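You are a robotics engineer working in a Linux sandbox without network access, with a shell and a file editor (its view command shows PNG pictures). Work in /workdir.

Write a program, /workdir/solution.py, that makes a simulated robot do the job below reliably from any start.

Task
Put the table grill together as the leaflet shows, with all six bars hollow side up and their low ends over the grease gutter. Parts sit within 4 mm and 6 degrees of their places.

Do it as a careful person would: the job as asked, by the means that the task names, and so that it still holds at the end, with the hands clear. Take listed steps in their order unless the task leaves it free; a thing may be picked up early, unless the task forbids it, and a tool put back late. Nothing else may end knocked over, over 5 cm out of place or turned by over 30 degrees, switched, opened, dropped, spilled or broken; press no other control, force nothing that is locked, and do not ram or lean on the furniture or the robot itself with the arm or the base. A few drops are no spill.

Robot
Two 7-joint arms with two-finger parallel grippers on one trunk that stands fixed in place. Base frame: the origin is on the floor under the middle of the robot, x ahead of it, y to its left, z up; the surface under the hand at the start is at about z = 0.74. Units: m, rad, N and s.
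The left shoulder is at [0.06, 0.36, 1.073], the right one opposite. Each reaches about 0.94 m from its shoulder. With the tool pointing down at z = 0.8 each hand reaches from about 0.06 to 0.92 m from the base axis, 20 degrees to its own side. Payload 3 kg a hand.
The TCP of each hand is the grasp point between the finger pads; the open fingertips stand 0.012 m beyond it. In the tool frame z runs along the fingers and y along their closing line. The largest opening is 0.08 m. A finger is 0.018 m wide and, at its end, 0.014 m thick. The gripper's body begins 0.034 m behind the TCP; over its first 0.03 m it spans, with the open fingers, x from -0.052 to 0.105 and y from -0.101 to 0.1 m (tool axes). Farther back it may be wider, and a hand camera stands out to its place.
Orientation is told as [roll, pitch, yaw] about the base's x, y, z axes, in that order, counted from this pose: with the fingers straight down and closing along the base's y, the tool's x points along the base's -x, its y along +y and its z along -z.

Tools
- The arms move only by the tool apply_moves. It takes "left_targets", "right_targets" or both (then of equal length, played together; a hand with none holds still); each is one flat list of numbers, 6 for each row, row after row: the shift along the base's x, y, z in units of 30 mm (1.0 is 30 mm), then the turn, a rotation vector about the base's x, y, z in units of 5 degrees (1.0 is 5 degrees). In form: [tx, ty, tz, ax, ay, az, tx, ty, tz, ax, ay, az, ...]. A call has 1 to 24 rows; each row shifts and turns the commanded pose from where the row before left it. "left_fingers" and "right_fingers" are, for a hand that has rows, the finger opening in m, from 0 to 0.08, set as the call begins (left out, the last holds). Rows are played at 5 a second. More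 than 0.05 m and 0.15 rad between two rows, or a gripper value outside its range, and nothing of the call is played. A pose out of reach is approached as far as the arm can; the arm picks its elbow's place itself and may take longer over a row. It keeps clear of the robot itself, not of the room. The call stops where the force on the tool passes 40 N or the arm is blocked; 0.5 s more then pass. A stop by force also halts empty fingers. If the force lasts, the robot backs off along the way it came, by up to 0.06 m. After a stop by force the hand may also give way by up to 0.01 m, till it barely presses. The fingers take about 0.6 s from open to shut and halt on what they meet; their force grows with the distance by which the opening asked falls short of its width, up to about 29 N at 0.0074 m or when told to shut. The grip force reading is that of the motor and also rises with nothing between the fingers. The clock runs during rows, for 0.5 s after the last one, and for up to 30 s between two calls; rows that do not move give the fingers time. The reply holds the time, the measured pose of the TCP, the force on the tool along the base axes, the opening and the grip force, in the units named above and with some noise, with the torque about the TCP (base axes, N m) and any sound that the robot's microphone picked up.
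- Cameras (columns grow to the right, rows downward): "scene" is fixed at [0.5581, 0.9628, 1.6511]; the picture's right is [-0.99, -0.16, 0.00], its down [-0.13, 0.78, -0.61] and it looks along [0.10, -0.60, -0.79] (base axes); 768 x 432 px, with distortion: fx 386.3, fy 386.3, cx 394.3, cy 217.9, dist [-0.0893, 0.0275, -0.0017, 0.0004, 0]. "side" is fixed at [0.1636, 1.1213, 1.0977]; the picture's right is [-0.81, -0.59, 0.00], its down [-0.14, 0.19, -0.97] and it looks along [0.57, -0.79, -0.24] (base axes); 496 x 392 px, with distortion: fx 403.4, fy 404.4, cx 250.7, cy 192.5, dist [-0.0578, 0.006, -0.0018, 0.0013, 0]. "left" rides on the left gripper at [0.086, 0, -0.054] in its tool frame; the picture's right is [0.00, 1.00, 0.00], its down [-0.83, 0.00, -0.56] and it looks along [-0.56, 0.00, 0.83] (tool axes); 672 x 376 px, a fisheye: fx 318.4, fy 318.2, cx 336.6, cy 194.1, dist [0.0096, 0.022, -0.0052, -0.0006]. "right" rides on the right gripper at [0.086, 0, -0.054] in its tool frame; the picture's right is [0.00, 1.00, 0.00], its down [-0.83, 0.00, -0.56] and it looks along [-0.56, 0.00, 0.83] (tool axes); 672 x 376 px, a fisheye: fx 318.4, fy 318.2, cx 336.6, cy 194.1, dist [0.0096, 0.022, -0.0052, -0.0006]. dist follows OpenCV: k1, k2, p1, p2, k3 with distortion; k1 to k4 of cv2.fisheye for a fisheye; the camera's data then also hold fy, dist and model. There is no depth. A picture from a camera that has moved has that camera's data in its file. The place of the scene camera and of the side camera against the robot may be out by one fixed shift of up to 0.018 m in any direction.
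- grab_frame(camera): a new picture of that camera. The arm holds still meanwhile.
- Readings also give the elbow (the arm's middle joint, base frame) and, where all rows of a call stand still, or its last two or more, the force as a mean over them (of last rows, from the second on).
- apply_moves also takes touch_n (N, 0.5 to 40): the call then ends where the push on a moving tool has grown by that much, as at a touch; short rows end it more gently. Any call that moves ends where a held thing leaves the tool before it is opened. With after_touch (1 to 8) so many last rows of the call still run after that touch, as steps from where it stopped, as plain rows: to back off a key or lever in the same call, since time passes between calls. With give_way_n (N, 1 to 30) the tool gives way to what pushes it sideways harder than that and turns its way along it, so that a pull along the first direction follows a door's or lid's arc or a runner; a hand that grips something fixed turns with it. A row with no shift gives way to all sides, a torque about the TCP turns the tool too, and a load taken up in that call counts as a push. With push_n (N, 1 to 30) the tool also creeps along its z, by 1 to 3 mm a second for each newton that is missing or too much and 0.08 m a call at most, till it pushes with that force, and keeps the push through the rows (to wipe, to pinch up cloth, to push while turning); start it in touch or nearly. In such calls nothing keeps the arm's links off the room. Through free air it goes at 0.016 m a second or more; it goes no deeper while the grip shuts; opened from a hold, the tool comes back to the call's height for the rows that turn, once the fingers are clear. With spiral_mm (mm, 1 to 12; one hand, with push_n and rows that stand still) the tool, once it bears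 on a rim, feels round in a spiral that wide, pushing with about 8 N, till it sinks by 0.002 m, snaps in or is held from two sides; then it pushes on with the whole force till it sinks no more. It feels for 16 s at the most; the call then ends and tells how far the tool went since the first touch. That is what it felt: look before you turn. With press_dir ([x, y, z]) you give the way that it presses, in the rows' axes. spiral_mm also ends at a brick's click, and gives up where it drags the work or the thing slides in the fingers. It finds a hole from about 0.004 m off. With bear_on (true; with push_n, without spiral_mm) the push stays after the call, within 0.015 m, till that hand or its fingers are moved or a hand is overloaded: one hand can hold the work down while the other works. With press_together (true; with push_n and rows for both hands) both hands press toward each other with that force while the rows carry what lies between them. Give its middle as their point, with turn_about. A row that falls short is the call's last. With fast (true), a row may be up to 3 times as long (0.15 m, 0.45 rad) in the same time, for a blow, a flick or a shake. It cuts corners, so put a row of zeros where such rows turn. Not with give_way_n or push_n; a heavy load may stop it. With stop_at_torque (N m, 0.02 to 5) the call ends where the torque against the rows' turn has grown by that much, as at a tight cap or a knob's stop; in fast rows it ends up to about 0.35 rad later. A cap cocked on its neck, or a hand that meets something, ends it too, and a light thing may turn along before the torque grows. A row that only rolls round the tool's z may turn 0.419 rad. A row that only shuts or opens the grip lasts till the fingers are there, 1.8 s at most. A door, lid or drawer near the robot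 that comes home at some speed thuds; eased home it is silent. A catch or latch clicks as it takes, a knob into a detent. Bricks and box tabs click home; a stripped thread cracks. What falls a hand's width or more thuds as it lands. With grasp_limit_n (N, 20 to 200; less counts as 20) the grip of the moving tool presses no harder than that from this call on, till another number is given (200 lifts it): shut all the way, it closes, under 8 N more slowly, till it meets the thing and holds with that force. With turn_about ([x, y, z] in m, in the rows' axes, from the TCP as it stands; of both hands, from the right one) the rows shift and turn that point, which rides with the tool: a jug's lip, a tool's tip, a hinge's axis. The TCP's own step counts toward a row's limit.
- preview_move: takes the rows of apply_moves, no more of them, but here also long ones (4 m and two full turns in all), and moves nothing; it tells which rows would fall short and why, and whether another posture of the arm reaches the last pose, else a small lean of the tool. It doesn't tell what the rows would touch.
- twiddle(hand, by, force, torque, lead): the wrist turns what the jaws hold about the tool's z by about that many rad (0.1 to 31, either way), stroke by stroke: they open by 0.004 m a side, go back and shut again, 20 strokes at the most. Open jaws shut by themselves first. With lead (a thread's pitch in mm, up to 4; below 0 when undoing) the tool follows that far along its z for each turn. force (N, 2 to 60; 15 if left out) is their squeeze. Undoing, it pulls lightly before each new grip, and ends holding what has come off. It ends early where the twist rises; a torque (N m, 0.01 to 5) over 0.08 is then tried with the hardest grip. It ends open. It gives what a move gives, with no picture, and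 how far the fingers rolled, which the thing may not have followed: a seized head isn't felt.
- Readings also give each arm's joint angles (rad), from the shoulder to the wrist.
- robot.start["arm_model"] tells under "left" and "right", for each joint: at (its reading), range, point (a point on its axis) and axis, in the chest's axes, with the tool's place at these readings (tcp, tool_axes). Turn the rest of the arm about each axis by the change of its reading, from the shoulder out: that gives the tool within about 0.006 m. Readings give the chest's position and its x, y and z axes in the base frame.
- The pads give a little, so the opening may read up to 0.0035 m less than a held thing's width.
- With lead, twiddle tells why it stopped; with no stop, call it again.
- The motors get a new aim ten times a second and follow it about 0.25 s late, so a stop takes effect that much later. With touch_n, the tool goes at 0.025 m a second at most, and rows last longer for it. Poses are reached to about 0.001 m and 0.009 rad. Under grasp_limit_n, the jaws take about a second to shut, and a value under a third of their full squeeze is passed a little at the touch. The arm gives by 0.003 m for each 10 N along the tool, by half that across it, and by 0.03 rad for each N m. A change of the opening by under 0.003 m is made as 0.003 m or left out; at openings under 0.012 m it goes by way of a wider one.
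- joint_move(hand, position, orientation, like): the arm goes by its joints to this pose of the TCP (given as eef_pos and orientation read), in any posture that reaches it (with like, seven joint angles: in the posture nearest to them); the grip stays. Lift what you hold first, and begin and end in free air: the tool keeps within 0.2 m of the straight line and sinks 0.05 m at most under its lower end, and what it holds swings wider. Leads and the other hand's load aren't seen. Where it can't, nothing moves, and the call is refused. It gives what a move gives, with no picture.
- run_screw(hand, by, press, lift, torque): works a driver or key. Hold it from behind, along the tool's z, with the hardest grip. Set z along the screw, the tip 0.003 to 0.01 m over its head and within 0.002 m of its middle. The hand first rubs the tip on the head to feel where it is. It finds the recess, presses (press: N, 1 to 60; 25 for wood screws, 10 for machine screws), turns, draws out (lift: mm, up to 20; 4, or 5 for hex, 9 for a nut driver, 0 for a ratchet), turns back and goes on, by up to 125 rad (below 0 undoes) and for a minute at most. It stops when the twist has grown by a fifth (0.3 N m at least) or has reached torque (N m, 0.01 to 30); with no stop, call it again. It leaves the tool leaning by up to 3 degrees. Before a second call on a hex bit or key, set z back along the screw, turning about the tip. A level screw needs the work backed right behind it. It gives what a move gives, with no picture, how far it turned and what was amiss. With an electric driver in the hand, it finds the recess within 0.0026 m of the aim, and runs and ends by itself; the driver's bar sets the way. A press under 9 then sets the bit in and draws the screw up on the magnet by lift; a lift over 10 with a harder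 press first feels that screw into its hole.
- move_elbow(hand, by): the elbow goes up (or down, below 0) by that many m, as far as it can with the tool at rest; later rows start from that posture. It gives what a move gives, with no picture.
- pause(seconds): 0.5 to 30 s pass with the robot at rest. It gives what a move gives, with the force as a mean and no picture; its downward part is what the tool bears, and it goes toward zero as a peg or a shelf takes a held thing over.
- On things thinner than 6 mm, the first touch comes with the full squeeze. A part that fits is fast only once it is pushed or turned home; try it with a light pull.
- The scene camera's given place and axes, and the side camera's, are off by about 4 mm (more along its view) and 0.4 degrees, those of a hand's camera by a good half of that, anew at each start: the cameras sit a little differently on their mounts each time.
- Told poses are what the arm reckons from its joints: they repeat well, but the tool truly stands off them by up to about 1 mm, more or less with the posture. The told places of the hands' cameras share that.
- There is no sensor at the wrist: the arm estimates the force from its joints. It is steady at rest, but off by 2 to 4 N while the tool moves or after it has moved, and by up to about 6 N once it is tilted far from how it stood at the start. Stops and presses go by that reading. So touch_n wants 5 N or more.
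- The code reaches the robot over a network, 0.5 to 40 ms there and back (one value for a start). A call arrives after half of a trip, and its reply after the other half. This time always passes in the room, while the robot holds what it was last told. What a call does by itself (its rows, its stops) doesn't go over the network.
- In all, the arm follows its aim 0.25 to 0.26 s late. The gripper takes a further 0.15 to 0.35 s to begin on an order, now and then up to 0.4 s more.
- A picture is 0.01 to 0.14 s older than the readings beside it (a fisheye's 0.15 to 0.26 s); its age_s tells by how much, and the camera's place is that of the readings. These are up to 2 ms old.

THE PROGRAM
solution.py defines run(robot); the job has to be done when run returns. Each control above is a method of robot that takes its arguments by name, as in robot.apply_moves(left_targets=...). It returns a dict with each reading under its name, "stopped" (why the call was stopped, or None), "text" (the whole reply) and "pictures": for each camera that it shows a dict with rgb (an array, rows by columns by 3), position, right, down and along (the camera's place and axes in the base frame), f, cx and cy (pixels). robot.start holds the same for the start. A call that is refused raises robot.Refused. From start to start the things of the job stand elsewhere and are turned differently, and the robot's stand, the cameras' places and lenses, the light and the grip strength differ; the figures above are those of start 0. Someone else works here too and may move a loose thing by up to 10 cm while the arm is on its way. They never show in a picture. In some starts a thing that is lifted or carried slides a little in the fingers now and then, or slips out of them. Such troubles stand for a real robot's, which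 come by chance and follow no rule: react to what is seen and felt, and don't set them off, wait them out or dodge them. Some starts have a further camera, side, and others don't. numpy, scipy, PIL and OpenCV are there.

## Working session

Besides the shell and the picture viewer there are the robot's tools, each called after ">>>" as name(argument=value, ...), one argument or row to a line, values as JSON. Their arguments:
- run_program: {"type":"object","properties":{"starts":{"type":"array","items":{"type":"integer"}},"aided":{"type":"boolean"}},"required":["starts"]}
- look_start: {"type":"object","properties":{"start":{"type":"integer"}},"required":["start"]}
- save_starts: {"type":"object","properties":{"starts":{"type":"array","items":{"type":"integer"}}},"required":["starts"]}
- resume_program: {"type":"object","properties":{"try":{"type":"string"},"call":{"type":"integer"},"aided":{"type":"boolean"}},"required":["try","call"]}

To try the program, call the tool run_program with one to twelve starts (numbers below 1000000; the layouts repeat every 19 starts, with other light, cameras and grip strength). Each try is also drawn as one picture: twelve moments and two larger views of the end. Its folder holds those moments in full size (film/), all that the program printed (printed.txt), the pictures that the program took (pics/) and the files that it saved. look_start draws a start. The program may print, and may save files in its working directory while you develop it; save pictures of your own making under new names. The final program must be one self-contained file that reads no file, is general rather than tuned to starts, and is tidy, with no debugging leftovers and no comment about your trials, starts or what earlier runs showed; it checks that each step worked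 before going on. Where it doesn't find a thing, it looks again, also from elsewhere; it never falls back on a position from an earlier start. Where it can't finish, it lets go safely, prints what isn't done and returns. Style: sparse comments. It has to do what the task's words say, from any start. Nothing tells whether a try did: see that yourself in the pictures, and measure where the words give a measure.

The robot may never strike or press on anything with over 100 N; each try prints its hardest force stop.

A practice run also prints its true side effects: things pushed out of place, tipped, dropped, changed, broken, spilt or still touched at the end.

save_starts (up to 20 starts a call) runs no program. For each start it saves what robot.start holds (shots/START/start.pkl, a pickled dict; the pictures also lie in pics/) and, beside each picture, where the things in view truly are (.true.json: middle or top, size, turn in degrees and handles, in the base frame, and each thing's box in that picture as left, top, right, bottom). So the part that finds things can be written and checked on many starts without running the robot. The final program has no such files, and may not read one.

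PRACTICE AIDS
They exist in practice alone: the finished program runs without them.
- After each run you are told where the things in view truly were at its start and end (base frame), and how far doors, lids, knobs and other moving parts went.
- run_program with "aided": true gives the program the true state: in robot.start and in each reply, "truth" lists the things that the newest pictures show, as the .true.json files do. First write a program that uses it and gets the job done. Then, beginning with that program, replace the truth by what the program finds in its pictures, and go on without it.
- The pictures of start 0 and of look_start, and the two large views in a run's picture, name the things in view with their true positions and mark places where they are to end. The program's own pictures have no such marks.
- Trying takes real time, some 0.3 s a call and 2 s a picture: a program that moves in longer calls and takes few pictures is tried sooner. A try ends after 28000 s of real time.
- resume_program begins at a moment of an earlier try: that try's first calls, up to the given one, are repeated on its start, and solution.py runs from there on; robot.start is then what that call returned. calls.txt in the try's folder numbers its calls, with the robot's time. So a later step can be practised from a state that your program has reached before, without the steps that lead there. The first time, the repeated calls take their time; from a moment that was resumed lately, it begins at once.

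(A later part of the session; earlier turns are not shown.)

```bash
cd /workdir && cat src/d_vision.py
```

```text
class View:
    """A hand camera's picture. The mount is that camera's pose in the tool frame."""

    def __init__(self, picture, tool, opening, mount):
        self.focal = np.array([picture["f"], picture.get("fy", picture["f"])])
        self.centre = np.array([picture["cx"], picture["cy"]])
        self.dist = np.array(picture["dist"], float)
        self.tool, self.opening, self.mount = tool, opening, mount
        self.hand, self.load = hand_shape(opening), []
        self.image = cv2.GaussianBlur(np.asarray(picture["rgb"], np.float32), (0, 0), 0.5)

    @property
    def pose(self):
        return self.tool @ self.mount

    @property
    def eye(self):
        return self.pose[:3, 3]

    def project(self, points):
        c = carry(inv(self.pose), points)
        r = np.maximum(np.hypot(c[..., 0], c[..., 1]), 1e-9)
        angle = np.arctan2(r, c[..., 2])
        a2, k = np.minimum(angle, 1.4) ** 2, self.dist
        bent = angle * (1 + a2 * (k[0] + a2 * (k[1] + a2 * (k[2] + a2 * k[3]))))
        return c[..., :2] * (bent / r)[..., None] * self.focal + self.centre

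    def inside(self, pixels, border=5):
        size = np.array(self.image.shape[1::-1])
        within = ((pixels > border) & (pixels < size - 1 - border)).all(-1)
        return within & (np.linalg.norm((pixels - self.centre) / self.focal, axis=-1) < 1.05)

    def sees(self, points, blockers=()):
        seen = self.inside(self.project(points))
        for shape, pose in [(self.hand, self.tool), *blockers, *self.load]:
            back, margin = inv(pose), 1.5 * MM * (shape is self.hand)
            seen[seen] = ~shape.cuts(carry(back, self.eye), carry(back, points[seen]), far=0.985, margin=margin)
        return seen

    def sample(self, pixels):
        if pixels.size == 0:
            return np.zeros(pixels.shape[:-1] + (3,), np.float32)
        return cv2.remap(self.image, pixels.astype(np.float32), None, cv2.INTER_LINEAR,
                         borderMode=cv2.BORDER_REPLICATE)


class Profiles:
    """A picture's contrast across expected edges. Offsets count in pixels, or in grains where those look larger."""

    STEP = 0.5

    def __init__(self, view, points, tangents, outward, radius, grain=0.0):
        self.points, self.pixels = points, view.project(points)
        slopes = np.stack([view.project(points + 1e-5 * e) - self.pixels for e in np.eye(3)], 2) / 1e-5
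        along = unit(np.einsum("nij,nj->ni", slopes, tangents))
        across = along[:, ::-1] * (1, -1)
        gain = np.einsum("ni,nij->nj", across, slopes)
        sign = np.where((gain * outward).sum(1) < 0, -1, 1)[:, None]
        scale = np.maximum(grain * np.linalg.norm(gain, axis=1, keepdims=True), 1.0)
        self.across, self.gain = across * sign * scale, gain * sign / scale
        self.offsets = np.arange(-radius - 2, radius + 2.1, self.STEP)
        line = self.pixels[:, None] + self.offsets[:, None] * self.across[:, None]
        profile = sum(view.sample(line + d * along[:, None]) for d in (-1.5, 0, 1.5)) / 3
        self.slope = gaussian_filter1d(profile, 1.0, axis=1, order=1, mode="nearest") / self.STEP
        self.strength = np.linalg.norm(self.slope, axis=2)
        level = gaussian_filter1d(np.linalg.norm(profile, axis=2), 3.0, axis=1, mode="nearest")
        self.contrast = self.strength / (level + 40) * view.inside(line, 2)
        self.peak = np.zeros(self.strength.shape, bool)
        self.peak[:, 1:-1] = (self.strength[:, 1:-1] > self.strength[:, :-2]) & (np.diff(self.strength)[:, 1:] <= 0)
        self.weight = np.ones(len(points))

    def expect(self, shade, otherwise):
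        """Plays down edges that do not get brighter (1) or darker (-1) outwards as they should."""
        self.contrast *= np.where(shade[:, None] * self.slope.sum(2) < 0, otherwise, 1.0)

    def motion(self, frame):
        """The edges' shift for each component of a small move of the points, in that frame."""
        gain = self.gain @ frame[:3, :3]
        return np.c_[gain, np.cross(carry(inv(frame), self.points), gain)]

    def nearest(self, radius):
        """Offset and quality (0 to 1) of the best edge near each sample."""
        s = self.strength
        quality = np.clip((self.contrast - 0.015) / 0.06, 0, 1) * (self.peak & (np.abs(self.offsets) <= radius))
        merit = quality * (1 + 2 * np.minimum(self.contrast, 0.3)) * (1 - 0.6 * np.abs(self.offsets) / radius)
        rows, best = np.arange(len(s)), np.clip(merit.argmax(1), 1, s.shape[1] - 2)
        a, b, c = s[rows, best - 1], s[rows, best], s[rows, best + 1]
        fine = np.clip(0.5 * (a - c) / np.minimum(a - 2 * b + c, -1e-6), -0.5, 0.5)
        return self.offsets[best] + fine * self.STEP, quality[rows, best]

    def matches(self):
        found, quality = self.nearest(2.0)
        return np.minimum(2 * quality, 1) * (np.abs(found) < 1.5)


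class Edges(Profiles):
    """The profiles of those edges of a shape that a view shows."""

    GRAIN = 0.6 * MM

    def __init__(self, view, shape, pose, radius, blockers=()):
        eye = carry(inv(pose), view.eye)
        sight = unit(shape.points - eye)
        facing1, facing2 = -(sight * shape.n1).sum(1), -(sight * shape.n2).sum(1)
        contour = np.minimum(facing1, facing2) < 0.03
        lifted = shape.points + 0.3 * MM * (shape.n1 + shape.n2)
        keep = (np.maximum(facing1, facing2) > 0.03) & (np.abs((sight * shape.tangents).sum(1)) < 0.95)
        keep[keep] = view.sees(carry(pose, lifted[keep]), blockers)
        keep[keep] = ~shape.cuts(eye, lifted[keep])
        outward, R = shape.n2 + np.where(contour, 1, -1)[:, None] * shape.n1, pose[:3, :3].T
        super().__init__(view, carry(pose, shape.points[keep]), shape.tangents[keep] @ R, outward[keep] @ R, radius,
                         self.GRAIN)
        self.outline = contour[keep] & ~shape.cuts(eye, lifted[keep], 1.0, 9.0)
        shade = np.where(self.outline, *shape.shades[keep].T)
        self.weight = np.where(self.outline | (shade != 0), 1.0, np.where(contour[keep], 0.5, 0.3))
        self.expect(shade, 0.35)


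def best_move(profiles, motion, spread):
    """The small move, of about that spread, that lays the most expected edges on edges of the pictures."""
    contrast = np.vstack([p.contrast * p.peak for p in profiles])
    merit = 2 * np.clip((contrast - 0.012) / 0.04, 0, 1) * (1 + np.minimum(contrast, 0.3))
    merit *= np.concatenate([p.weight for p in profiles])[:, None]
    merit[:, [0, -1]] = 0
    every = slice(None, None, 1 + len(merit) // 700)
    merit, motion = merit[every].astype(np.float32), (motion[every] / Profiles.STEP).astype(np.float32)
    rows, middle = np.arange(len(merit)), merit.shape[1] // 2
    random = np.random.default_rng(0)
    sweeps = (np.linspace(-4, 4, 81)[:, None, None] * np.eye(6)).reshape(-1, 6)
    seeds = np.zeros((1, 6))
    for scale, blur in ((1.2, 4.0), (0.35, 2.6), (0.15, 1.8), (0.06, 1.6)):
        bell = -0.5 * (np.arange(-10, 11)[None] / blur) ** 2
        table = np.exp(grey_dilation(np.log(merit + 1e-6), structure=bell))
        for moves in (np.repeat(seeds, 2400 // len(seeds), 0) + scale * random.normal(size=(2400, 6)), None):
            moves = np.vstack([seeds, seeds[0] + sweeps if moves is None else moves])
            offsets = (moves * spread).astype(np.float32) @ motion.T
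            columns = np.clip((offsets + middle + 0.5).astype(int), 0, 2 * middle)
            score = table[rows, columns].sum(1) - (moves ** 2).sum(1)
            seeds = moves[np.argsort(-score)[:24]]
    return seeds[0] * spread


def solve(profiles, motion, radius, spread, offset):
    """A robust step towards the nearest edges, held back by the spread round an earlier estimate."""
    found, quality = map(np.concatenate, zip(*[p.nearest(radius) for p in profiles]))
    quality = quality * np.concatenate([p.weight for p in profiles])
    step, prior = np.zeros(6), np.diag(spread ** -2.0)
    for _ in range(4):
        weight = quality / (1 + ((found - motion @ step) / (0.45 * radius)) ** 2) ** 2
        normal = motion.T @ (motion * weight[:, None]) + prior
        step = np.linalg.solve(normal, motion.T @ (weight * found) - prior @ offset)
    return step


def spread(x=0.0, y=0.0, z=0.0, roll=0.0, pitch=0.0, yaw=0.0):
    """How far (mm, degrees) a pose may be off."""
    return np.maximum([x * MM, y * MM, z * MM, roll * DEG, pitch * DEG, yaw * DEG], 1e-5)


class Fit:
    """The pose near a guess at which a shape's edges lie best on those in the views. The support is the share of
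    edges found; the merit adds that share among the edges that fix the shape lengthwise."""

    def __init__(self, shape, guess, views, doubt, blockers=(), reach=16, pivot=np.eye(4)):
        self.pose, self.support, self.merit, self.count = guess, 0.0, 0.0, 0
        for radius in (reach, 3.0, 2.5, 2.0, 2.0):
            edges = [Edges(view, shape, self.pose, radius, blockers) for view in views]
            motion = np.vstack([e.motion(self.pose @ pivot) for e in edges])
            if len(motion) < 12:
                return
            if radius == reach:
                step = best_move(edges, motion, doubt)
            else:
                step = solve(edges, motion, radius, doubt, to_vector(inv(guess @ pivot) @ self.pose @ pivot))
            self.pose = self.pose @ pivot @ from_vector(step) @ inv(pivot)
        weights, matches = np.hstack([(e.weight, e.matches()) for e in edges])
        crossing = weights * np.abs(np.concatenate([unit(e.gain) for e in edges]) @ self.pose[:3, 0])
        self.count, self.support = weights.sum(), weights @ matches / weights.sum()
        self.merit = self.support + (crossing @ matches + 0.5) / (crossing.sum() + 1)


def calibrate(views):
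    """Corrects a hand camera's mount from where the fingertips show. Tells whether they were found."""
    mount, told, error = views[0].mount, views[0].mount.copy(), np.zeros(6)
    doubt = spread(3, 3, 4, 0.15, 0.15, 0.15)
    for radius, share in ((44, 1.0), (12, 0.4), (3.0, None), (2.0, None), (1.5, None)):
        profiles = []
        for view in views:
            points, tangents, outward = fingertip_edges(view.opening)
            axes = view.tool[:3, :3].T
            profiles.append(Profiles(view, carry(view.tool, points), tangents @ axes, outward @ axes, radius))
            profiles[-1].expect(outward.any(1), 0.2)
        motion = -np.vstack([p.motion(view.pose) for p, view in zip(profiles, views)])
        error += best_move(profiles, motion, share * doubt) if share else solve(profiles, motion, radius, doubt, error)
        mount[:] = told @ from_vector(error)
    return np.mean([p.matches() for p in profiles]) > 0.8


class Plan:
    """Maps of edge directions on level planes over the table, in which shapes are searched for."""

    CELL = 0.003
    BINS = 12

    def __init__(self, views, low=(0.40, -0.60), high=(1.10, 0.95)):
        self.views, self.low = views, np.array(low)
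        self.size = ((np.array(high) - low) / self.CELL).astype(int)
        self.maps = {}

    def level(self, z):
        if z not in self.maps:
            x, y = (self.low[i] + (np.arange(2 * self.size[i]) - 0.5) * self.CELL / 2 for i in (0, 1))
            grid = np.stack(np.broadcast_arrays(x[:, None], y[None], z), -1)
            total, seen = np.zeros((self.BINS, *self.size), np.float32), np.zeros(self.size, np.float32)
            for view in self.views:
                pixels = view.project(grid)
                flat = cv2.GaussianBlur(view.sample(pixels), (0, 0), 0.6)
                gx, gy = (cv2.Sobel(flat, cv2.CV_32F, *d) / 8 for d in ((0, 1), (1, 0)))
                xx, yy, xy = (cv2.blur((a * b).sum(2), (2, 2)) for a, b in ((gx, gx), (gy, gy), (gx, gy)))
                contrast = ((xx - yy) ** 2 + 4 * xy ** 2) ** 0.25 / (np.linalg.norm(flat, axis=2) + 40)
                merit, double = np.sqrt(np.clip((contrast - 0.015) / 0.1, 0, 1)), np.arctan2(2 * xy, xx - yy)
                coarse = grid[::8, ::8]
                shown = view.sees(coarse.reshape(-1, 3)).reshape(coarse.shape[:2])
                trust = shown * (view.eye[2] - z) ** 2 / ((coarse - view.eye) ** 2).sum(2) ** 2
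                trust = cv2.resize(cv2.erode(trust.astype(np.float32), None), tuple(self.size[::-1]))
                for k in range(self.BINS):
                    agree = np.clip((np.cos(double - 2 * np.pi * k / self.BINS) - 0.6) / 0.3, 0, 1)
                    total[k] += trust * cv2.dilate(merit * agree, np.ones((4, 4)))[1::2, 1::2]
                seen += trust
            self.maps[z] = np.pad(total / (seen + 0.1), ((0, 0), (70, 70), (70, 70)))
        return self.maps[z]

    def candidates(self, shape, rest, count, allowed):
        """Likely poses of a shape that lies in the rest pose, shifted and turned on the table."""
        points, tangents = carry(rest, shape.points), shape.tangents @ rest[:3, :3].T
        rising = np.maximum(shape.n1 @ rest[2, :3], shape.n2 @ rest[2, :3])
        top = (rising > 0.5) & (np.abs(tangents[:, 2]) < 0.3) & (points[:, 2] > (points[:, 2].max() + TABLE_Z) / 2)
        chosen = np.flatnonzero(top)
        chosen = chosen[np.linspace(0, len(chosen) - 1, min(len(chosen), 110)).astype(int)]
        maps = [self.level(round(float(z) / 0.004) * 0.004) for z in points[chosen, 2]]
        normals = np.arctan2(tangents[chosen, 0], -tangents[chosen, 1])
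        best, best_yaw = np.zeros(self.size, np.float32), np.zeros(self.size, np.float32)
        for yaw in np.arange(0, 2 * np.pi, 3 * DEG):
            cells = np.round(carry(turn(z=yaw), points[chosen])[:, :2] / self.CELL).astype(int) + 70
            bins = np.round((normals + yaw) / np.pi * self.BINS).astype(int) % self.BINS
            score = np.zeros(self.size, np.float32)
            for level, k, (i, j) in zip(maps, bins, cells):
                score += level[k, i:i + self.size[0], j:j + self.size[1]]
            best_yaw[score > best] = yaw
            np.maximum(best, score, out=best)
        poses = []
        peaks = np.argwhere((best == cv2.dilate(best, np.ones((7, 7)))) & (best > 0.25 * len(chosen)))
        for cell in peaks[np.argsort(-best[tuple(peaks.T)])][:300]:
            pose = shift(*(self.low + cell * self.CELL)) @ turn(z=float(best_yaw[tuple(cell)])) @ rest
            if len(poses) < count and allowed(pose):
                poses.append(pose)
        return poses


def table_front(views):
    """The table's front edge as (x at y = 0, slope), from the step in hue between floor and table."""
    x, y = np.arange(0.36, 0.80, 0.002), np.linspace(-0.3, 0.7, 41)
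    slopes = np.linspace(-0.2, 0.2, 41)
    score = np.zeros((len(slopes), len(x)))
    for view, (i, slope) in itertools.product(views, enumerate(slopes)):
        grid = np.stack(np.broadcast_arrays(x[:, None] + slope * y, y, TABLE_Z - 0.035), -1)
        pixels = view.project(grid)
        colour = view.sample(pixels) + 8
        step = gaussian_filter1d(np.log(colour[..., 1] / colour[..., 0]), 2.0, axis=0, order=1)
        score[i] += (np.clip(step, -0.03, 0.03) * view.inside(pixels, 12)).sum(1)
    i, j = np.unravel_index(score.argmax(), score.shape)
    return x[j], slopes[i]
```

```bash
cd /workdir && cat src/g_plan.py
```

```text
def outline(x, y, z, centre=(0, 0)):
    return box_cloud(np.array([x, y, 0]) * MM, 0.012) + np.array([*centre, z]) * MM


def leaning(degrees):
    """A tool pose that leans towards -y, with the fingertips' lower edge at the origin."""
    return turn(x=degrees * DEG) @ turn(z=-90 * DEG) @ TIPS @ shift(0.009)


FOOTPRINT = np.vstack([outline(124, 89, 5), outline(160, 51, 46), outline(115, 20, 48, (0, -105))])
FEET = outline(106, 70, 0)
PINCHES = [shift(x * MM, y * MM, z * MM) @ turn(z=yaw * DEG) @ turn(x=lean * DEG) @ DOWNWARD for lean in (0, -14, 14)
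           for x, y, z, yaw in [(0, -81, 57, 0), (-35, -81, 57, 0), (35, -81, 57, 0), (0, 81, 72, 0),
                                (-116, 0, 90, 90), (116, 0, 90, 90)]]
PINCH_OPENING = 0.016
DIP = leaning(50)
DIP_OPENING = 0.04
# Fingertips behind a wall of the brazier reach further than a pinch, but can only pull.
HOOKS = [turn(z=yaw * DEG) @ shift(0, (17 - wall) * MM, (top - 10) * MM) @ leaning(42)
         for yaw, wall, top in ((0, 83, 62), (180, 83, 80), (90, 118, 98), (-90, 118, 98))]
# Where fingertips go into a tray, to pull it along -y.
DIPS = {GUTTER_KIND: [shift(x, 0, 0.007) for x in np.linspace(-0.03, 0.03, 5)],
        PAN_KIND: [shift(0, -0.03, 0.012), turn(z=90 * DEG) @ shift(0, -0.077, 0.012)]}
PRESS_OPENING = 0.012
PRESSES = np.array([shift(x, 0, FLAT_KIND.top) @ turn(z=yaw * DEG) @ turn(y=tilt * DEG) @ TIPS
                    @ shift(np.sign(tilt) * 0.009) for x in np.arange(-0.108, 0.11, 0.036)
                    for yaw in range(0, 360, 30) for tilt in (0, -15, 15, 30, 45)])


@functools.lru_cache(None)
def built_up(kind, without=None):
    """The brazier's relief with the parts up to this kind in their places."""
    return Relief([(BRAZIER, np.eye(4))] + [(k.shape, place) for k in KINDS[:KINDS.index(kind) + 1]
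                                            for i, place in enumerate(k.places) if (k, i) != (kind, without)])


@functools.lru_cache(None)
def placings(kind, place):
    """Tool poses for a place, in the brazier's frame, and the cost of having to let go above it."""
    tools = kind.places[place] @ HALF_TURNS[:, None] @ kind.grips
    rise = built_up(kind, place).overlap(tools, kind.hand)
    return tools, np.where(rise < kind.drop, np.clip(rise + 2 * MM, 0, None) * 100, np.inf)


def strain(arm, tools):
    """A cost that grows near the arm's limits and is infinite beyond them."""
    slack, twist = arm.slack(tools), arm.heading(tools)[1]
    cost = np.clip(1 - slack / 0.02, 0, 1) ** 2 + 0.2 * (twist / arm.TWIST) ** 2
    return np.where((slack > 0) & (twist < arm.TWIST), cost, np.inf)


class Planner:
    """Chooses arms and grips, and where the brazier has to stand for them."""

    BLOCKED = 100.0
    DRAG = 3.0
    CLEARING = 4.0
    OVERHUNG = 6.0

    def __init__(self, scene, arms):
        self.scene, self.arms = scene, arms
        self.gutter = next((part for part in scene.todo(GUTTER_KIND) if part.carrier is None), None)
        self.reliefs = {}

    def around(self, part):
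        if part not in self.reliefs:
            later = KINDS[KINDS.index(part.kind):] + [None]
            self.reliefs[part] = self.scene.relief([t for t in self.scene.loose() if t is not part and t.kind in later])
        return self.reliefs[part]

    def pick_costs(self, kind, pose, around, brazier):
        """Costs by arm, half turn and grip."""
        tools = pose @ HALF_TURNS[:, None] @ kind.grips
        costs = np.array([strain(arm, tools) for arm in self.arms])
        near = np.isfinite(costs).any(0)
        overlap = np.zeros(near.shape)
        overlap[near] = np.maximum(around.overlap(tools[near], kind.slim_hand),
                                   built_up(kind, 0).overlap(inv(brazier) @ tools[near], kind.slim_hand))
        overhung = built_up(kind, 0).overlap(inv(brazier) @ pose, kind.rim) > 0
        return np.where(overlap < -1 * MM, costs + self.OVERHUNG * overhung, np.inf)

    def way_out(self, part):
        """The shortest level shift that takes a part out from under whatever overhangs it."""
        around = self.scene.relief([thing for thing in self.scene.things if thing is not part])
        shifts = np.array([shift(far * np.cos(way), far * np.sin(way))
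                           for far in np.arange(0, 0.08, 0.01) for way in np.arange(16) * np.pi / 8])
        return shifts[np.argmax(around.overlap(shifts @ part.pose, part.kind.rim) < 0.01)]

    def shunned(self, part, grips):
        """Costs by arm, half turn and grip for being like a grip that has failed on the part."""
        costs = np.zeros((2, 2, len(grips)))
        for arm, failed in part.failed_grips:
            apart = (HALF_TURNS[:, None] @ grips - failed)[..., :3, :] * (1, 1, 1, 25)
            costs[self.arms.index(arm)] += 2 * np.exp(-(apart ** 2).sum((2, 3)))
        return costs

    def place_costs(self, kind, place, brazier):
        tools, costs = placings(kind, place)
        return np.array([strain(arm, brazier @ tools) + costs + kind.costs for arm in self.arms])

    def pairing(self, kind, brazier):
        """Pairs the parts of a kind with its free places: a list of (cost, part, place)."""
        parts, places = self.scene.todo(kind), self.scene.free_places(kind)
        picks = [self.pick_costs(kind, part.pose, self.around(part), brazier).min(1) for part in parts]
        puts = [self.place_costs(kind, place, brazier).min(1) for place in places]
        table = np.reshape([min((a + b).min(), self.BLOCKED) for a in picks for b in puts], (len(parts), len(places)))
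        return [(table[i, j], parts[i], places[j]) for i, j in zip(*linear_sum_assignment(table))]

    def drag(self, goal):
        """The best (cost, arm, grip, whether it only hooks) for sliding the brazier to the goal."""
        brazier = self.scene.brazier.pose
        move = inv(brazier)[:2, :2] @ (goal - brazier)[:2, 3]
        way = unit(move)
        options = [(np.inf, None, None, False)]
        for arm, (grip, hooks) in itertools.product(self.arms, self.handholds):
            if not hooks or way @ unit(grip[:2, 2]) < -0.95 and np.linalg.norm(move) < 0.11:
                lever = abs(grip[0, 3] * way[1] - grip[1, 3] * way[0])
                awkward = (lever / 0.07) ** 2 + (8 if hooks else 50 * (1 + grip[2, 2]))
                options.append((strain(arm, np.array([brazier, goal]) @ grip).max() + awkward, arm, grip, hooks))
        return min(options, key=lambda option: option[0])

    def handholds(self):
        scene = self.scene
        riders, pose = scene.riders(scene.brazier), scene.brazier.pose
        grips = PINCHES + [part.seat @ shift(x, 0, 0.032) @ DOWNWARD for part in riders
                           if part.kind is RAIL_KIND and part.place is not None for x in np.arange(-0.09, 0.1, 0.018)]
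        holds = [(grip @ half, False) for grip in grips for half in HALF_TURNS] + [(hook, True) for hook in HOOKS]
        hands = {False: hand_cloud(PINCH_OPENING, slim=True), True: hand_cloud(DIP_OPENING)}
        relief = scene.relief(scene.loose() + [scene.brazier] + riders)
        return [(grip, hooks) for grip, hooks in holds if relief.overlap(pose @ grip, hands[hooks]) < 0]

    def runs_into(self, relief, goal):
        """Whether the brazier would meet something on its way. It may move off from what is close to it."""
        start = self.scene.brazier.pose
        near = relief.overlap(np.linspace(start, goal, int(np.linalg.norm(goal - start) / 0.01) + 2), FOOTPRINT) > 0
        return near[3 * near[0]:].any()

    def clearing(self):
        """The cost of setting the gutter aside."""
        picks = self.pick_costs(GUTTER_KIND, self.gutter.pose, self.around(self.gutter), self.scene.brazier.pose)
        return self.CLEARING if np.isfinite(picks).any() else np.inf

    def judge(self, goal, in_the_way):
        """The cost of the rest of the job with the brazier at the goal, and whether the gutter must be set aside."""
        total, clear = 0.0, False
        for rank, kind in enumerate(kind for kind in KINDS if kind.places):
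            costs = [cost for cost, _, _ in self.pairing(kind, goal)]
            if kind is GUTTER_KIND and self.gutter:
                if goal is not self.scene.brazier.pose:
                    overshot = shift(*0.012 * unit((self.gutter.pose - goal)[:2, 3])) @ goal
                    costs = [max(costs[0], self.pairing(kind, overshot)[0][0])]
                aside = min(self.place_costs(kind, 0, goal).min(), self.BLOCKED) + self.clearing
                clear = in_the_way or aside < costs[0]
                costs = [aside] if clear else costs
            total += sum(cost * (1 if cost < self.BLOCKED else 7 ** (3 - rank)) for cost in costs)
        return total, clear

    def stations(self):
        """Places for the brazier, the best first: (cost, pose, whether the gutter must be set aside)."""
        scene, here = self.scene, self.scene.brazier.pose
        fixed = scene.relief([thing for thing in scene.loose() if thing is not self.gutter])
        gutter = self.gutter and scene.relief([self.gutter])
        cost, clear = self.judge(here, False)
        found = [(cost, here, clear)]
        for dx, dy in itertools.product(np.arange(-0.28, 0.09, 0.02), np.arange(-0.16, 0.17, 0.02)):
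            goal, length = shift(dx, dy) @ here, np.hypot(dx, dy)
            if length < 0.03 or not 0.03 < scene.inside_edge(carry(goal, FEET)) < 0.23 or self.runs_into(fixed, goal):
                continue
            effort = self.DRAG + 5 * length + self.drag(goal)[0]
            if effort < cost:
                rest, clear = self.judge(goal, gutter and self.runs_into(gutter, goal))
                found.append((effort + rest, goal, clear))
        return sorted([station for station in found if station[0] < np.inf], key=lambda station: station[0])

    def transfer(self, part, pick_costs, place_costs):
        """The best (cost, arm, grip in the part's frame, half turn at the place)."""
        total = pick_costs[:, :, None] + place_costs[:, None]
        arm, before, after, grip = np.unravel_index(total.argmin(), total.shape)
        return total.min(), self.arms[arm], HALF_TURNS[before] @ part.kind.grips[grip], HALF_TURNS[before ^ after]

    def next_step(self):
        """The next arm, part, grip and berth, or None if no part can be done from here."""
        scene, brazier = self.scene, self.scene.brazier.pose
        kind = scene.next_kind()
        if kind is FLAT_KIND:
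            return self.lift_flat(scene.todo(kind)[0])
        pairs = [pair for pair in self.pairing(kind, brazier) if pair[0] < self.BLOCKED]
        if not pairs:
            return None
        _, part, place = min(pairs, key=lambda pair: (scene.neighbours(pair[1]), pair[0]))
        picks = self.pick_costs(kind, part.pose, self.around(part), brazier) + self.shunned(part, kind.grips)
        _, arm, grip, half = self.transfer(part, picks, self.place_costs(kind, place, brazier))
        return arm, part, grip, Berth(kind.places[place] @ half, scene.brazier, place)

    def rail_arm(self):
        return min(self.arms, key=lambda arm: np.linalg.norm(arm.shoulder - self.scene.stands[1].pose[:3, 3]))

    def lift_costs(self, rail, pose):
        """Costs by half turn and grip of lifting a fallen rail from a pose."""
        costs = self.pick_costs(FLAT_KIND, pose, self.around(rail), self.scene.brazier.pose)
        return (costs + FLAT_KIND.costs + self.shunned(rail, FLAT_KIND.grips))[self.arms.index(self.rail_arm())]

    def lift_flat(self, rail):
        costs = self.lift_costs(rail, rail.pose)
        half, grip = np.unravel_index(costs.argmin(), costs.shape)
        return costs.min() < np.inf and (self.rail_arm(), rail, HALF_TURNS[half] @ FLAT_KIND.grips[grip], None)

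    def rail_grip(self, arm):
        """The grip with which an arm best sets a rail in the brazier, and the berth for it."""
        brazier, places = self.scene.brazier, self.scene.free_places(RAIL_KIND)
        costs = np.array([self.place_costs(RAIL_KIND, place, brazier.pose)[self.arms.index(arm)] for place in places])
        i, half, grip = np.unravel_index(costs.argmin(), costs.shape)
        return RAIL_KIND.grips[grip], Berth(RAIL_PLACES[places[i]] @ HALF_TURNS[half], brazier, places[i])

    def destination(self, arm, part, goal):
        """The goal for a held part if the arm reaches it, else another free place, if there is one."""
        scene, kind = self.scene, part.kind
        others = [Berth(kind.places[place] @ half, scene.brazier, place)
                  for place in scene.free_places(kind) for half in HALF_TURNS if kind is scene.next_kind()]
        around = scene.relief([thing for thing in scene.things if thing is not part])
        for berth in [] if part.askew else [goal] + others:
            tool = berth.pose @ inv(part.seat)
            if arm.reaches(tool, 5 * MM) and around.overlap(tool, kind.slim_hand) < kind.drop + 3 * MM:
                return berth
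        return None

    def touch(self, bar):
        """An arm, and a tool pose in the bar's frame with the fingertips on its edges."""
        options = []
        for x, tilt, half in itertools.product(np.linspace(-0.04, 0.04, 5), range(-30, 31, 10), HALF_TURNS):
            touch = half @ shift(x, 0, BAR_KIND.top) @ turn(y=tilt * DEG) @ TIPS @ shift(np.sign(tilt) * 0.009)
            awkward = (x / 0.04) ** 2 + (tilt / 15) ** 2
            options += [(strain(arm, bar.pose @ touch) + awkward, arm, touch) for arm in self.arms]
        return min(options, key=lambda option: option[0])[1:]

    def regrip(self, tray, goal):
        """An arm, a shallow grip on a tray that is near its goal, and the tool's pose to come down at."""
        scene, kind = self.scene, tray.kind
        grips = shift(z=kind.top - 0.008 - carry(kind.grips, np.array([[0, 0, 0.012]]))[..., 2].min()) @ kind.grips
        both = HALF_TURNS[:, None] @ grips
        starts, ends = tray.pose @ both, goal @ both
        aside = ((ends - starts)[..., :3, 3] * starts[..., :3, 1]).sum(-1, keepdims=True)
        starts[..., :3, 3] += np.clip(aside, -3 * MM, 3 * MM) * starts[..., :3, 1]
        around = scene.relief([thing for thing in scene.things if thing is not tray])
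        overlap = np.maximum(around.overlap(starts, kind.hand), around.overlap(ends, kind.hand))
        costs = np.array([strain(arm, starts) for arm in self.arms]) + self.shunned(tray, grips)
        costs += kind.costs + 500 * np.clip(overlap + 4 * MM, 0, None)
        arm, half, grip = np.unravel_index(costs.argmin(), costs.shape)
        return self.arms[arm], both[half, grip], starts[half, grip]

    def stranded(self, goal):
        """The loose parts that cannot be taken from where they lie, with the brazier at the goal."""
        parts = [pan for cost, pan, _ in self.pairing(PAN_KIND, goal) if cost >= self.BLOCKED and not pan.carrier]
        if self.scene.next_kind() is FLAT_KIND:
            parts += [rail for rail in self.scene.todo(FLAT_KIND) if not self.lift_flat(rail)]
        return parts + [self.gutter] if self.gutter and self.clearing == np.inf else parts

    def draw_out(self, tray):
        """An arm, a leaning pose with its fingertips in the tray, and the shift that brings it within reach."""
        scene, kind = self.scene, tray.kind
        around, hand = scene.relief([thing for thing in scene.things if thing is not tray]), hand_cloud(DIP_OPENING)
        options = [(np.inf, None)]
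        for half, spot, far in itertools.product(HALF_TURNS, DIPS[kind], (0.03, 0.045, 0.06, 0.075, 0.1)):
            way, dip = shift(*-far * (tray.pose @ half @ spot)[:3, 1]), half @ spot @ DIP
            track = np.linspace(tray.pose, way @ tray.pose, 4)
            end, tools = track[-1], track @ dip
            if (scene.inside_edge(carry(end, kind.rim)) < 0.017 or around.overlap(end, kind.room) > 0
                    or around.overlap(tools, hand).max() > -2 * MM):
                continue
            after = self.pick_costs(kind, end, self.around(tray), scene.brazier.pose) + kind.costs
            cost = after.min() + 6 * np.isinf(after).mean() + 30 * abs(inv(spot)[0, 3]) + 10 * far
            options += [(cost + strain(arm, tools).max(), (arm, dip, way)) for arm in self.arms]
        return min(options, key=lambda option: option[0])[1]

    def slide_out(self, rail):
        """An arm, a pose with its fingertips on a fallen rail, and the shift to where the rail can be lifted."""
        scene, start, arm = self.scene, rail.pose, self.rail_arm()
        around, hand = scene.relief([thing for thing in scene.things if thing is not rail]), hand_cloud(PRESS_OPENING)
        presses = PRESSES[(around.overlap(start @ PRESSES, hand) < -2 * MM) & (strain(arm, start @ PRESSES) < np.inf)]
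        hemmed = (around.depths(start, FLAT_KIND.rim) > 0).sum()
        options = [(np.inf, None)]
        for along, across in itertools.product(np.arange(-0.24, 0.25, 0.02), np.arange(-0.075, 0.08, 0.015)):
            far, way = np.hypot(along, across), shift(*on_table(start)[:2, :2] @ (along, across))
            track = np.linspace(start, way @ start, int(far / 0.025) + 2)
            if (not len(presses) or scene.inside_edge(track[-1, None, :3, 3]) < 0.05
                    or (around.depths(track, FLAT_KIND.rim) > 0).sum(1).max() > hemmed):
                continue
            short = shift(*way[:2, 3] * (1 - 0.01 / max(far, 0.01)))
            after = max(self.lift_costs(rail, move @ resting(start)).min() for move in (way, short))
            if after < np.inf:
                tools = track[:, None] @ presses
                costs = strain(arm, tools).max(0) + 5 * (1 + presses[:, 2, 2]) + 20 * np.abs(presses[:, 0, 3])
                costs[around.overlap(tools, hand).max(0) > -2 * MM] = np.inf
                options.append((after + 20 * far + costs.min(), (arm, presses[costs.argmin()], way)))
        return min(options, key=lambda option: option[0])[1]

    def set_aside(self, goal):
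        """Arm, grip and a free spot for the gutter, from which it can be hung once the brazier is at the goal."""
        scene, gutter, here = self.scene, self.gutter, self.scene.brazier.pose
        others = [(thing.shape, thing.pose) for thing in scene.loose() if thing is not gutter]
        around = Relief(others, TABLE_Z)
        taken = Relief(others + [(BRAZIER, pose) for pose in (here, (here + goal) / 2, goal)], TABLE_Z)
        picks = self.pick_costs(GUTTER_KIND, gutter.pose, around, here)
        hangs = self.place_costs(GUTTER_KIND, 0, goal)
        span = [thing.pose[1, 3] for thing in scene.things]
        options = [(np.inf, None)]
        for x, y, yaw in itertools.product(np.arange(0.036, 0.26, 0.02), np.arange(min(span), max(span), 0.03),
                                           (0, 45, 90, 135)):
            spot = shift(x + scene.front[0] + scene.front[1] * y, y, TABLE_Z) @ turn(z=yaw * DEG)
            margin = scene.inside_edge(carry(spot, GUTTER.points))
            if margin < 0.02 or taken.overlap(spot, GUTTER_KIND.room) > 0:
                continue
            puts = self.pick_costs(GUTTER_KIND, spot, around, here) + GUTTER_KIND.costs
            cost, arm, grip, half = self.transfer(gutter, picks, puts)
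            overshot = shift(*0.02 * unit((spot - goal)[:2, 3])) @ goal
            cost += self.transfer(gutter, self.pick_costs(GUTTER_KIND, spot, around, overshot), hangs)[0]
            cost += 2 * np.linalg.norm((spot - gutter.pose)[:2, 3]) + 0.02 / margin
            options.append((cost, (arm, grip, spot @ half)))
        return min(options, key=lambda option: option[0])[1]
```

```bash
cd /workdir && for d in runs/0[4-8]*; do if grep -q "left the fingers\|Stopping\|Not in place" $d/printed.txt 2>/dev/null; then echo "$(basename $d): $(grep -h 'left the fingers\|Stopping\|Not in place\|put together' $d/printed.txt | sed 's/Trying again: the //; s/ has left the fingers./!/' | cut -c1-70 | tr '\n' ' ' | cut -c1-200)"; fi; done; ls runs | wc -l; du -sh runs
```

```text
042_start305: gutter! The grill is put together. 
042_start309: gutter! The grill is put together. 
042_start312: gutter! The grill is put together. 
042_start315: gutter! The grill is put together. 
044_start176: Stopping: experiment over. Not in place: 2 x rail, 1 x gutter, 6 x bar 
044_start177: Stopping: experiment over. Not in place: 2 x rail, 1 x gutter, 6 x bar 
044_start181: Stopping: experiment over. Not in place: 2 x rail, 1 x gutter, 6 x bar 
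044_start185: Stopping: experiment over. Not in place: 2 x rail, 1 x gutter, 6 x bar 
044_start187: Stopping: experiment over. Not in place: 2 x rail, 1 x gutter, 6 x bar 
044_start189: Stopping: experiment over. Not in place: 2 x rail, 1 x gutter, 6 x bar 
049_start177: Stopping: experiment over. Not in place: 2 x rail, 1 x gutter, 6 x bar 
049_start181: Stopping: experiment over. Not in place: 2 x rail, 1 x gutter, 6 x bar 
049_start185: Stopping: experiment over. Not in place: 2 x rail, 1 x gutter, 6 x bar 
050_start318: Stopping: the gutter could not be found. Not in place: 1 x gutter, 6 x bar 
050_start321: gutter! The grill is put together. 
050_start326: gutter! The grill is put together. 
054_start332: coal pan! rail! Stopping: the rail could not be found. Not in place: 1 x rail, 1 x gutter, 6 x bar 
054_start335: Stopping: no arm can take a coal pan to its place. Not in place: 1 x coal pan, 2 x rail, 1 x gutter, 6 x bar 
058_start152: rail! Stopping: the rail could not be found. Not in place: 2 x rail, 1 x gutter, 6 x bar 
058_start161: rail! Stopping: no arm can take a rail to its place. Not in place: 1 x rail, 1 x gutter, 6 x bar 
058_start163: rail! Stopping: no arm can take a rail to its place. Not in place: 1 x rail, 1 x gutter, 6 x bar 
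060_start152: rail! Stopping: enough. Not in place: 1 x gutter, 6 x bar 
060_start155: gutter! rail! Stopping: enough. Not in place: 1 x gutter, 6 x bar 
060_start158: rail! Stopping: enough. Not in place: 1 x gutter, 6 x bar 
060_start161: rail! Stopping: enough. Not in place: 1 x gutter, 6 x bar 
060_start163: rail! Stopping: enough. Not in place: 1 x gutter, 6 x bar 
060_start166: rail! Stopping: enough. Not in place: 1 x gutter, 6 x bar 
061_start153: rail! Stopping: enough. Not in place: 1 x gutter, 6 x bar 
061_start154: rail! Stopping: enough. Not in place: 1 x gutter, 6 x bar 
061_start156: rail! Stopping: enough. Not in place: 1 x gutter, 6 x bar 
061_start157: rail! Stopping: too many steps went wrong. Not in place: 2 x rail, 1 x gutter, 6 x bar 
061_start159: rail! Stopping: too many steps went wrong. Not in place: 2 x rail, 1 x gutter, 6 x bar 
061_start160: rail! Stopping: enough. Not in place: 1 x gutter, 6 x bar 
061_start162: rail! Stopping: no arm can take a rail to its place. Not in place: 1 x rail, 1 x gutter, 6 x bar 
061_start164: rail! Stopping: enough. Not in place: 1 x gutter, 6 x bar 
062_start342: rail! The grill is put together. 
062_start348: rail! The grill is put together. 
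063_start352: gutter! gutter! gutter! The grill is put together. 
063_start356: Stopping: the gutter could not be found. Not in place: 1 x gutter, 6 x bar 
063_start357: coal pan! The grill is put together. 
063_start360: coal pan! rail! The grill is put together. 
063_start361: rail! The grill is put together. 
065_start366: gutter! bar! Stopping: the bar could not be found. Not in place: 4 x bar 
066_start100: Stopping: too many steps went wrong. Not in place: 2 x bar 
066_start101: Stopping: too many steps went wrong. Not in place: 1 x bar 
066_start102: Stopping: no arm can take a coal pan to its place. Not in place: 1 x coal pan, 2 x rail, 1 x gutter, 6 x bar 
066_start104: Stopping: the bar stand could not be found. Not in place: 3 x bar 
068_start102: Stopping: enough. Not in place: 1 x coal pan, 2 x rail, 1 x gutter, 6 x bar 
068_start103: Stopping: enough. Not in place: 1 x coal pan, 2 x rail, 1 x gutter, 6 x bar 
068_start105: Stopping: enough. Not in place: 1 x coal pan, 2 x rail, 1 x gutter, 6 x bar 
069_start102: Stopping: no arm can take a coal pan to its place. Not in place: 1 x coal pan, 2 x rail, 1 x gutter, 6 x bar 
069_start103: Stopping: enough. Not in place: 1 x coal pan, 2 x rail, 1 x gutter, 6 x bar 
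069_start105: Stopping: enough. Not in place: 1 x coal pan, 2 x rail, 1 x gutter, 6 x bar 
071_start376: Stopping: too many steps went wrong. Not in place: 1 x gutter, 6 x bar 
071_start379: rail! The grill is put together. 
078_start376: Stopping: enough. Not in place: 6 x bar 
079_start400: Stopping: enough. Not in place: 6 x bar 
079_start401: gutter! Stopping: enough. Not in place: 6 x bar 
079_start402: gutter! Stopping: enough. Not in place: 6 x bar 
079_start403: Stopping: enough. Not in place: 6 x bar 
079_start404: Stopping: enough. Not in place: 6 x bar 
079_start405: Stopping: enough. Not in place: 6 x bar 
079_start406: gutter! Stopping: enough. Not in place: 6 x bar 
079_start407: Stopping: enough. Not in place: 6 x bar 
079_start408: rail! Stopping: enough. Not in place: 6 x bar 
079_start409: gutter! gutter! Stopping: enough. Not in place: 6 x bar 
079_start410: Stopping: enough. Not in place: 6 x bar 
079_start411: Stopping: enough. Not in place: 6 x bar 
080_start389: rail! rail! Stopping: the rail could not be found. Not in place: 1 x rail, 1 x gutter, 6 x bar 
080_start392: rail! The grill is put together. 
080_start399: coal pan! rail! The grill is put together. 
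311
8.6G	runs
```

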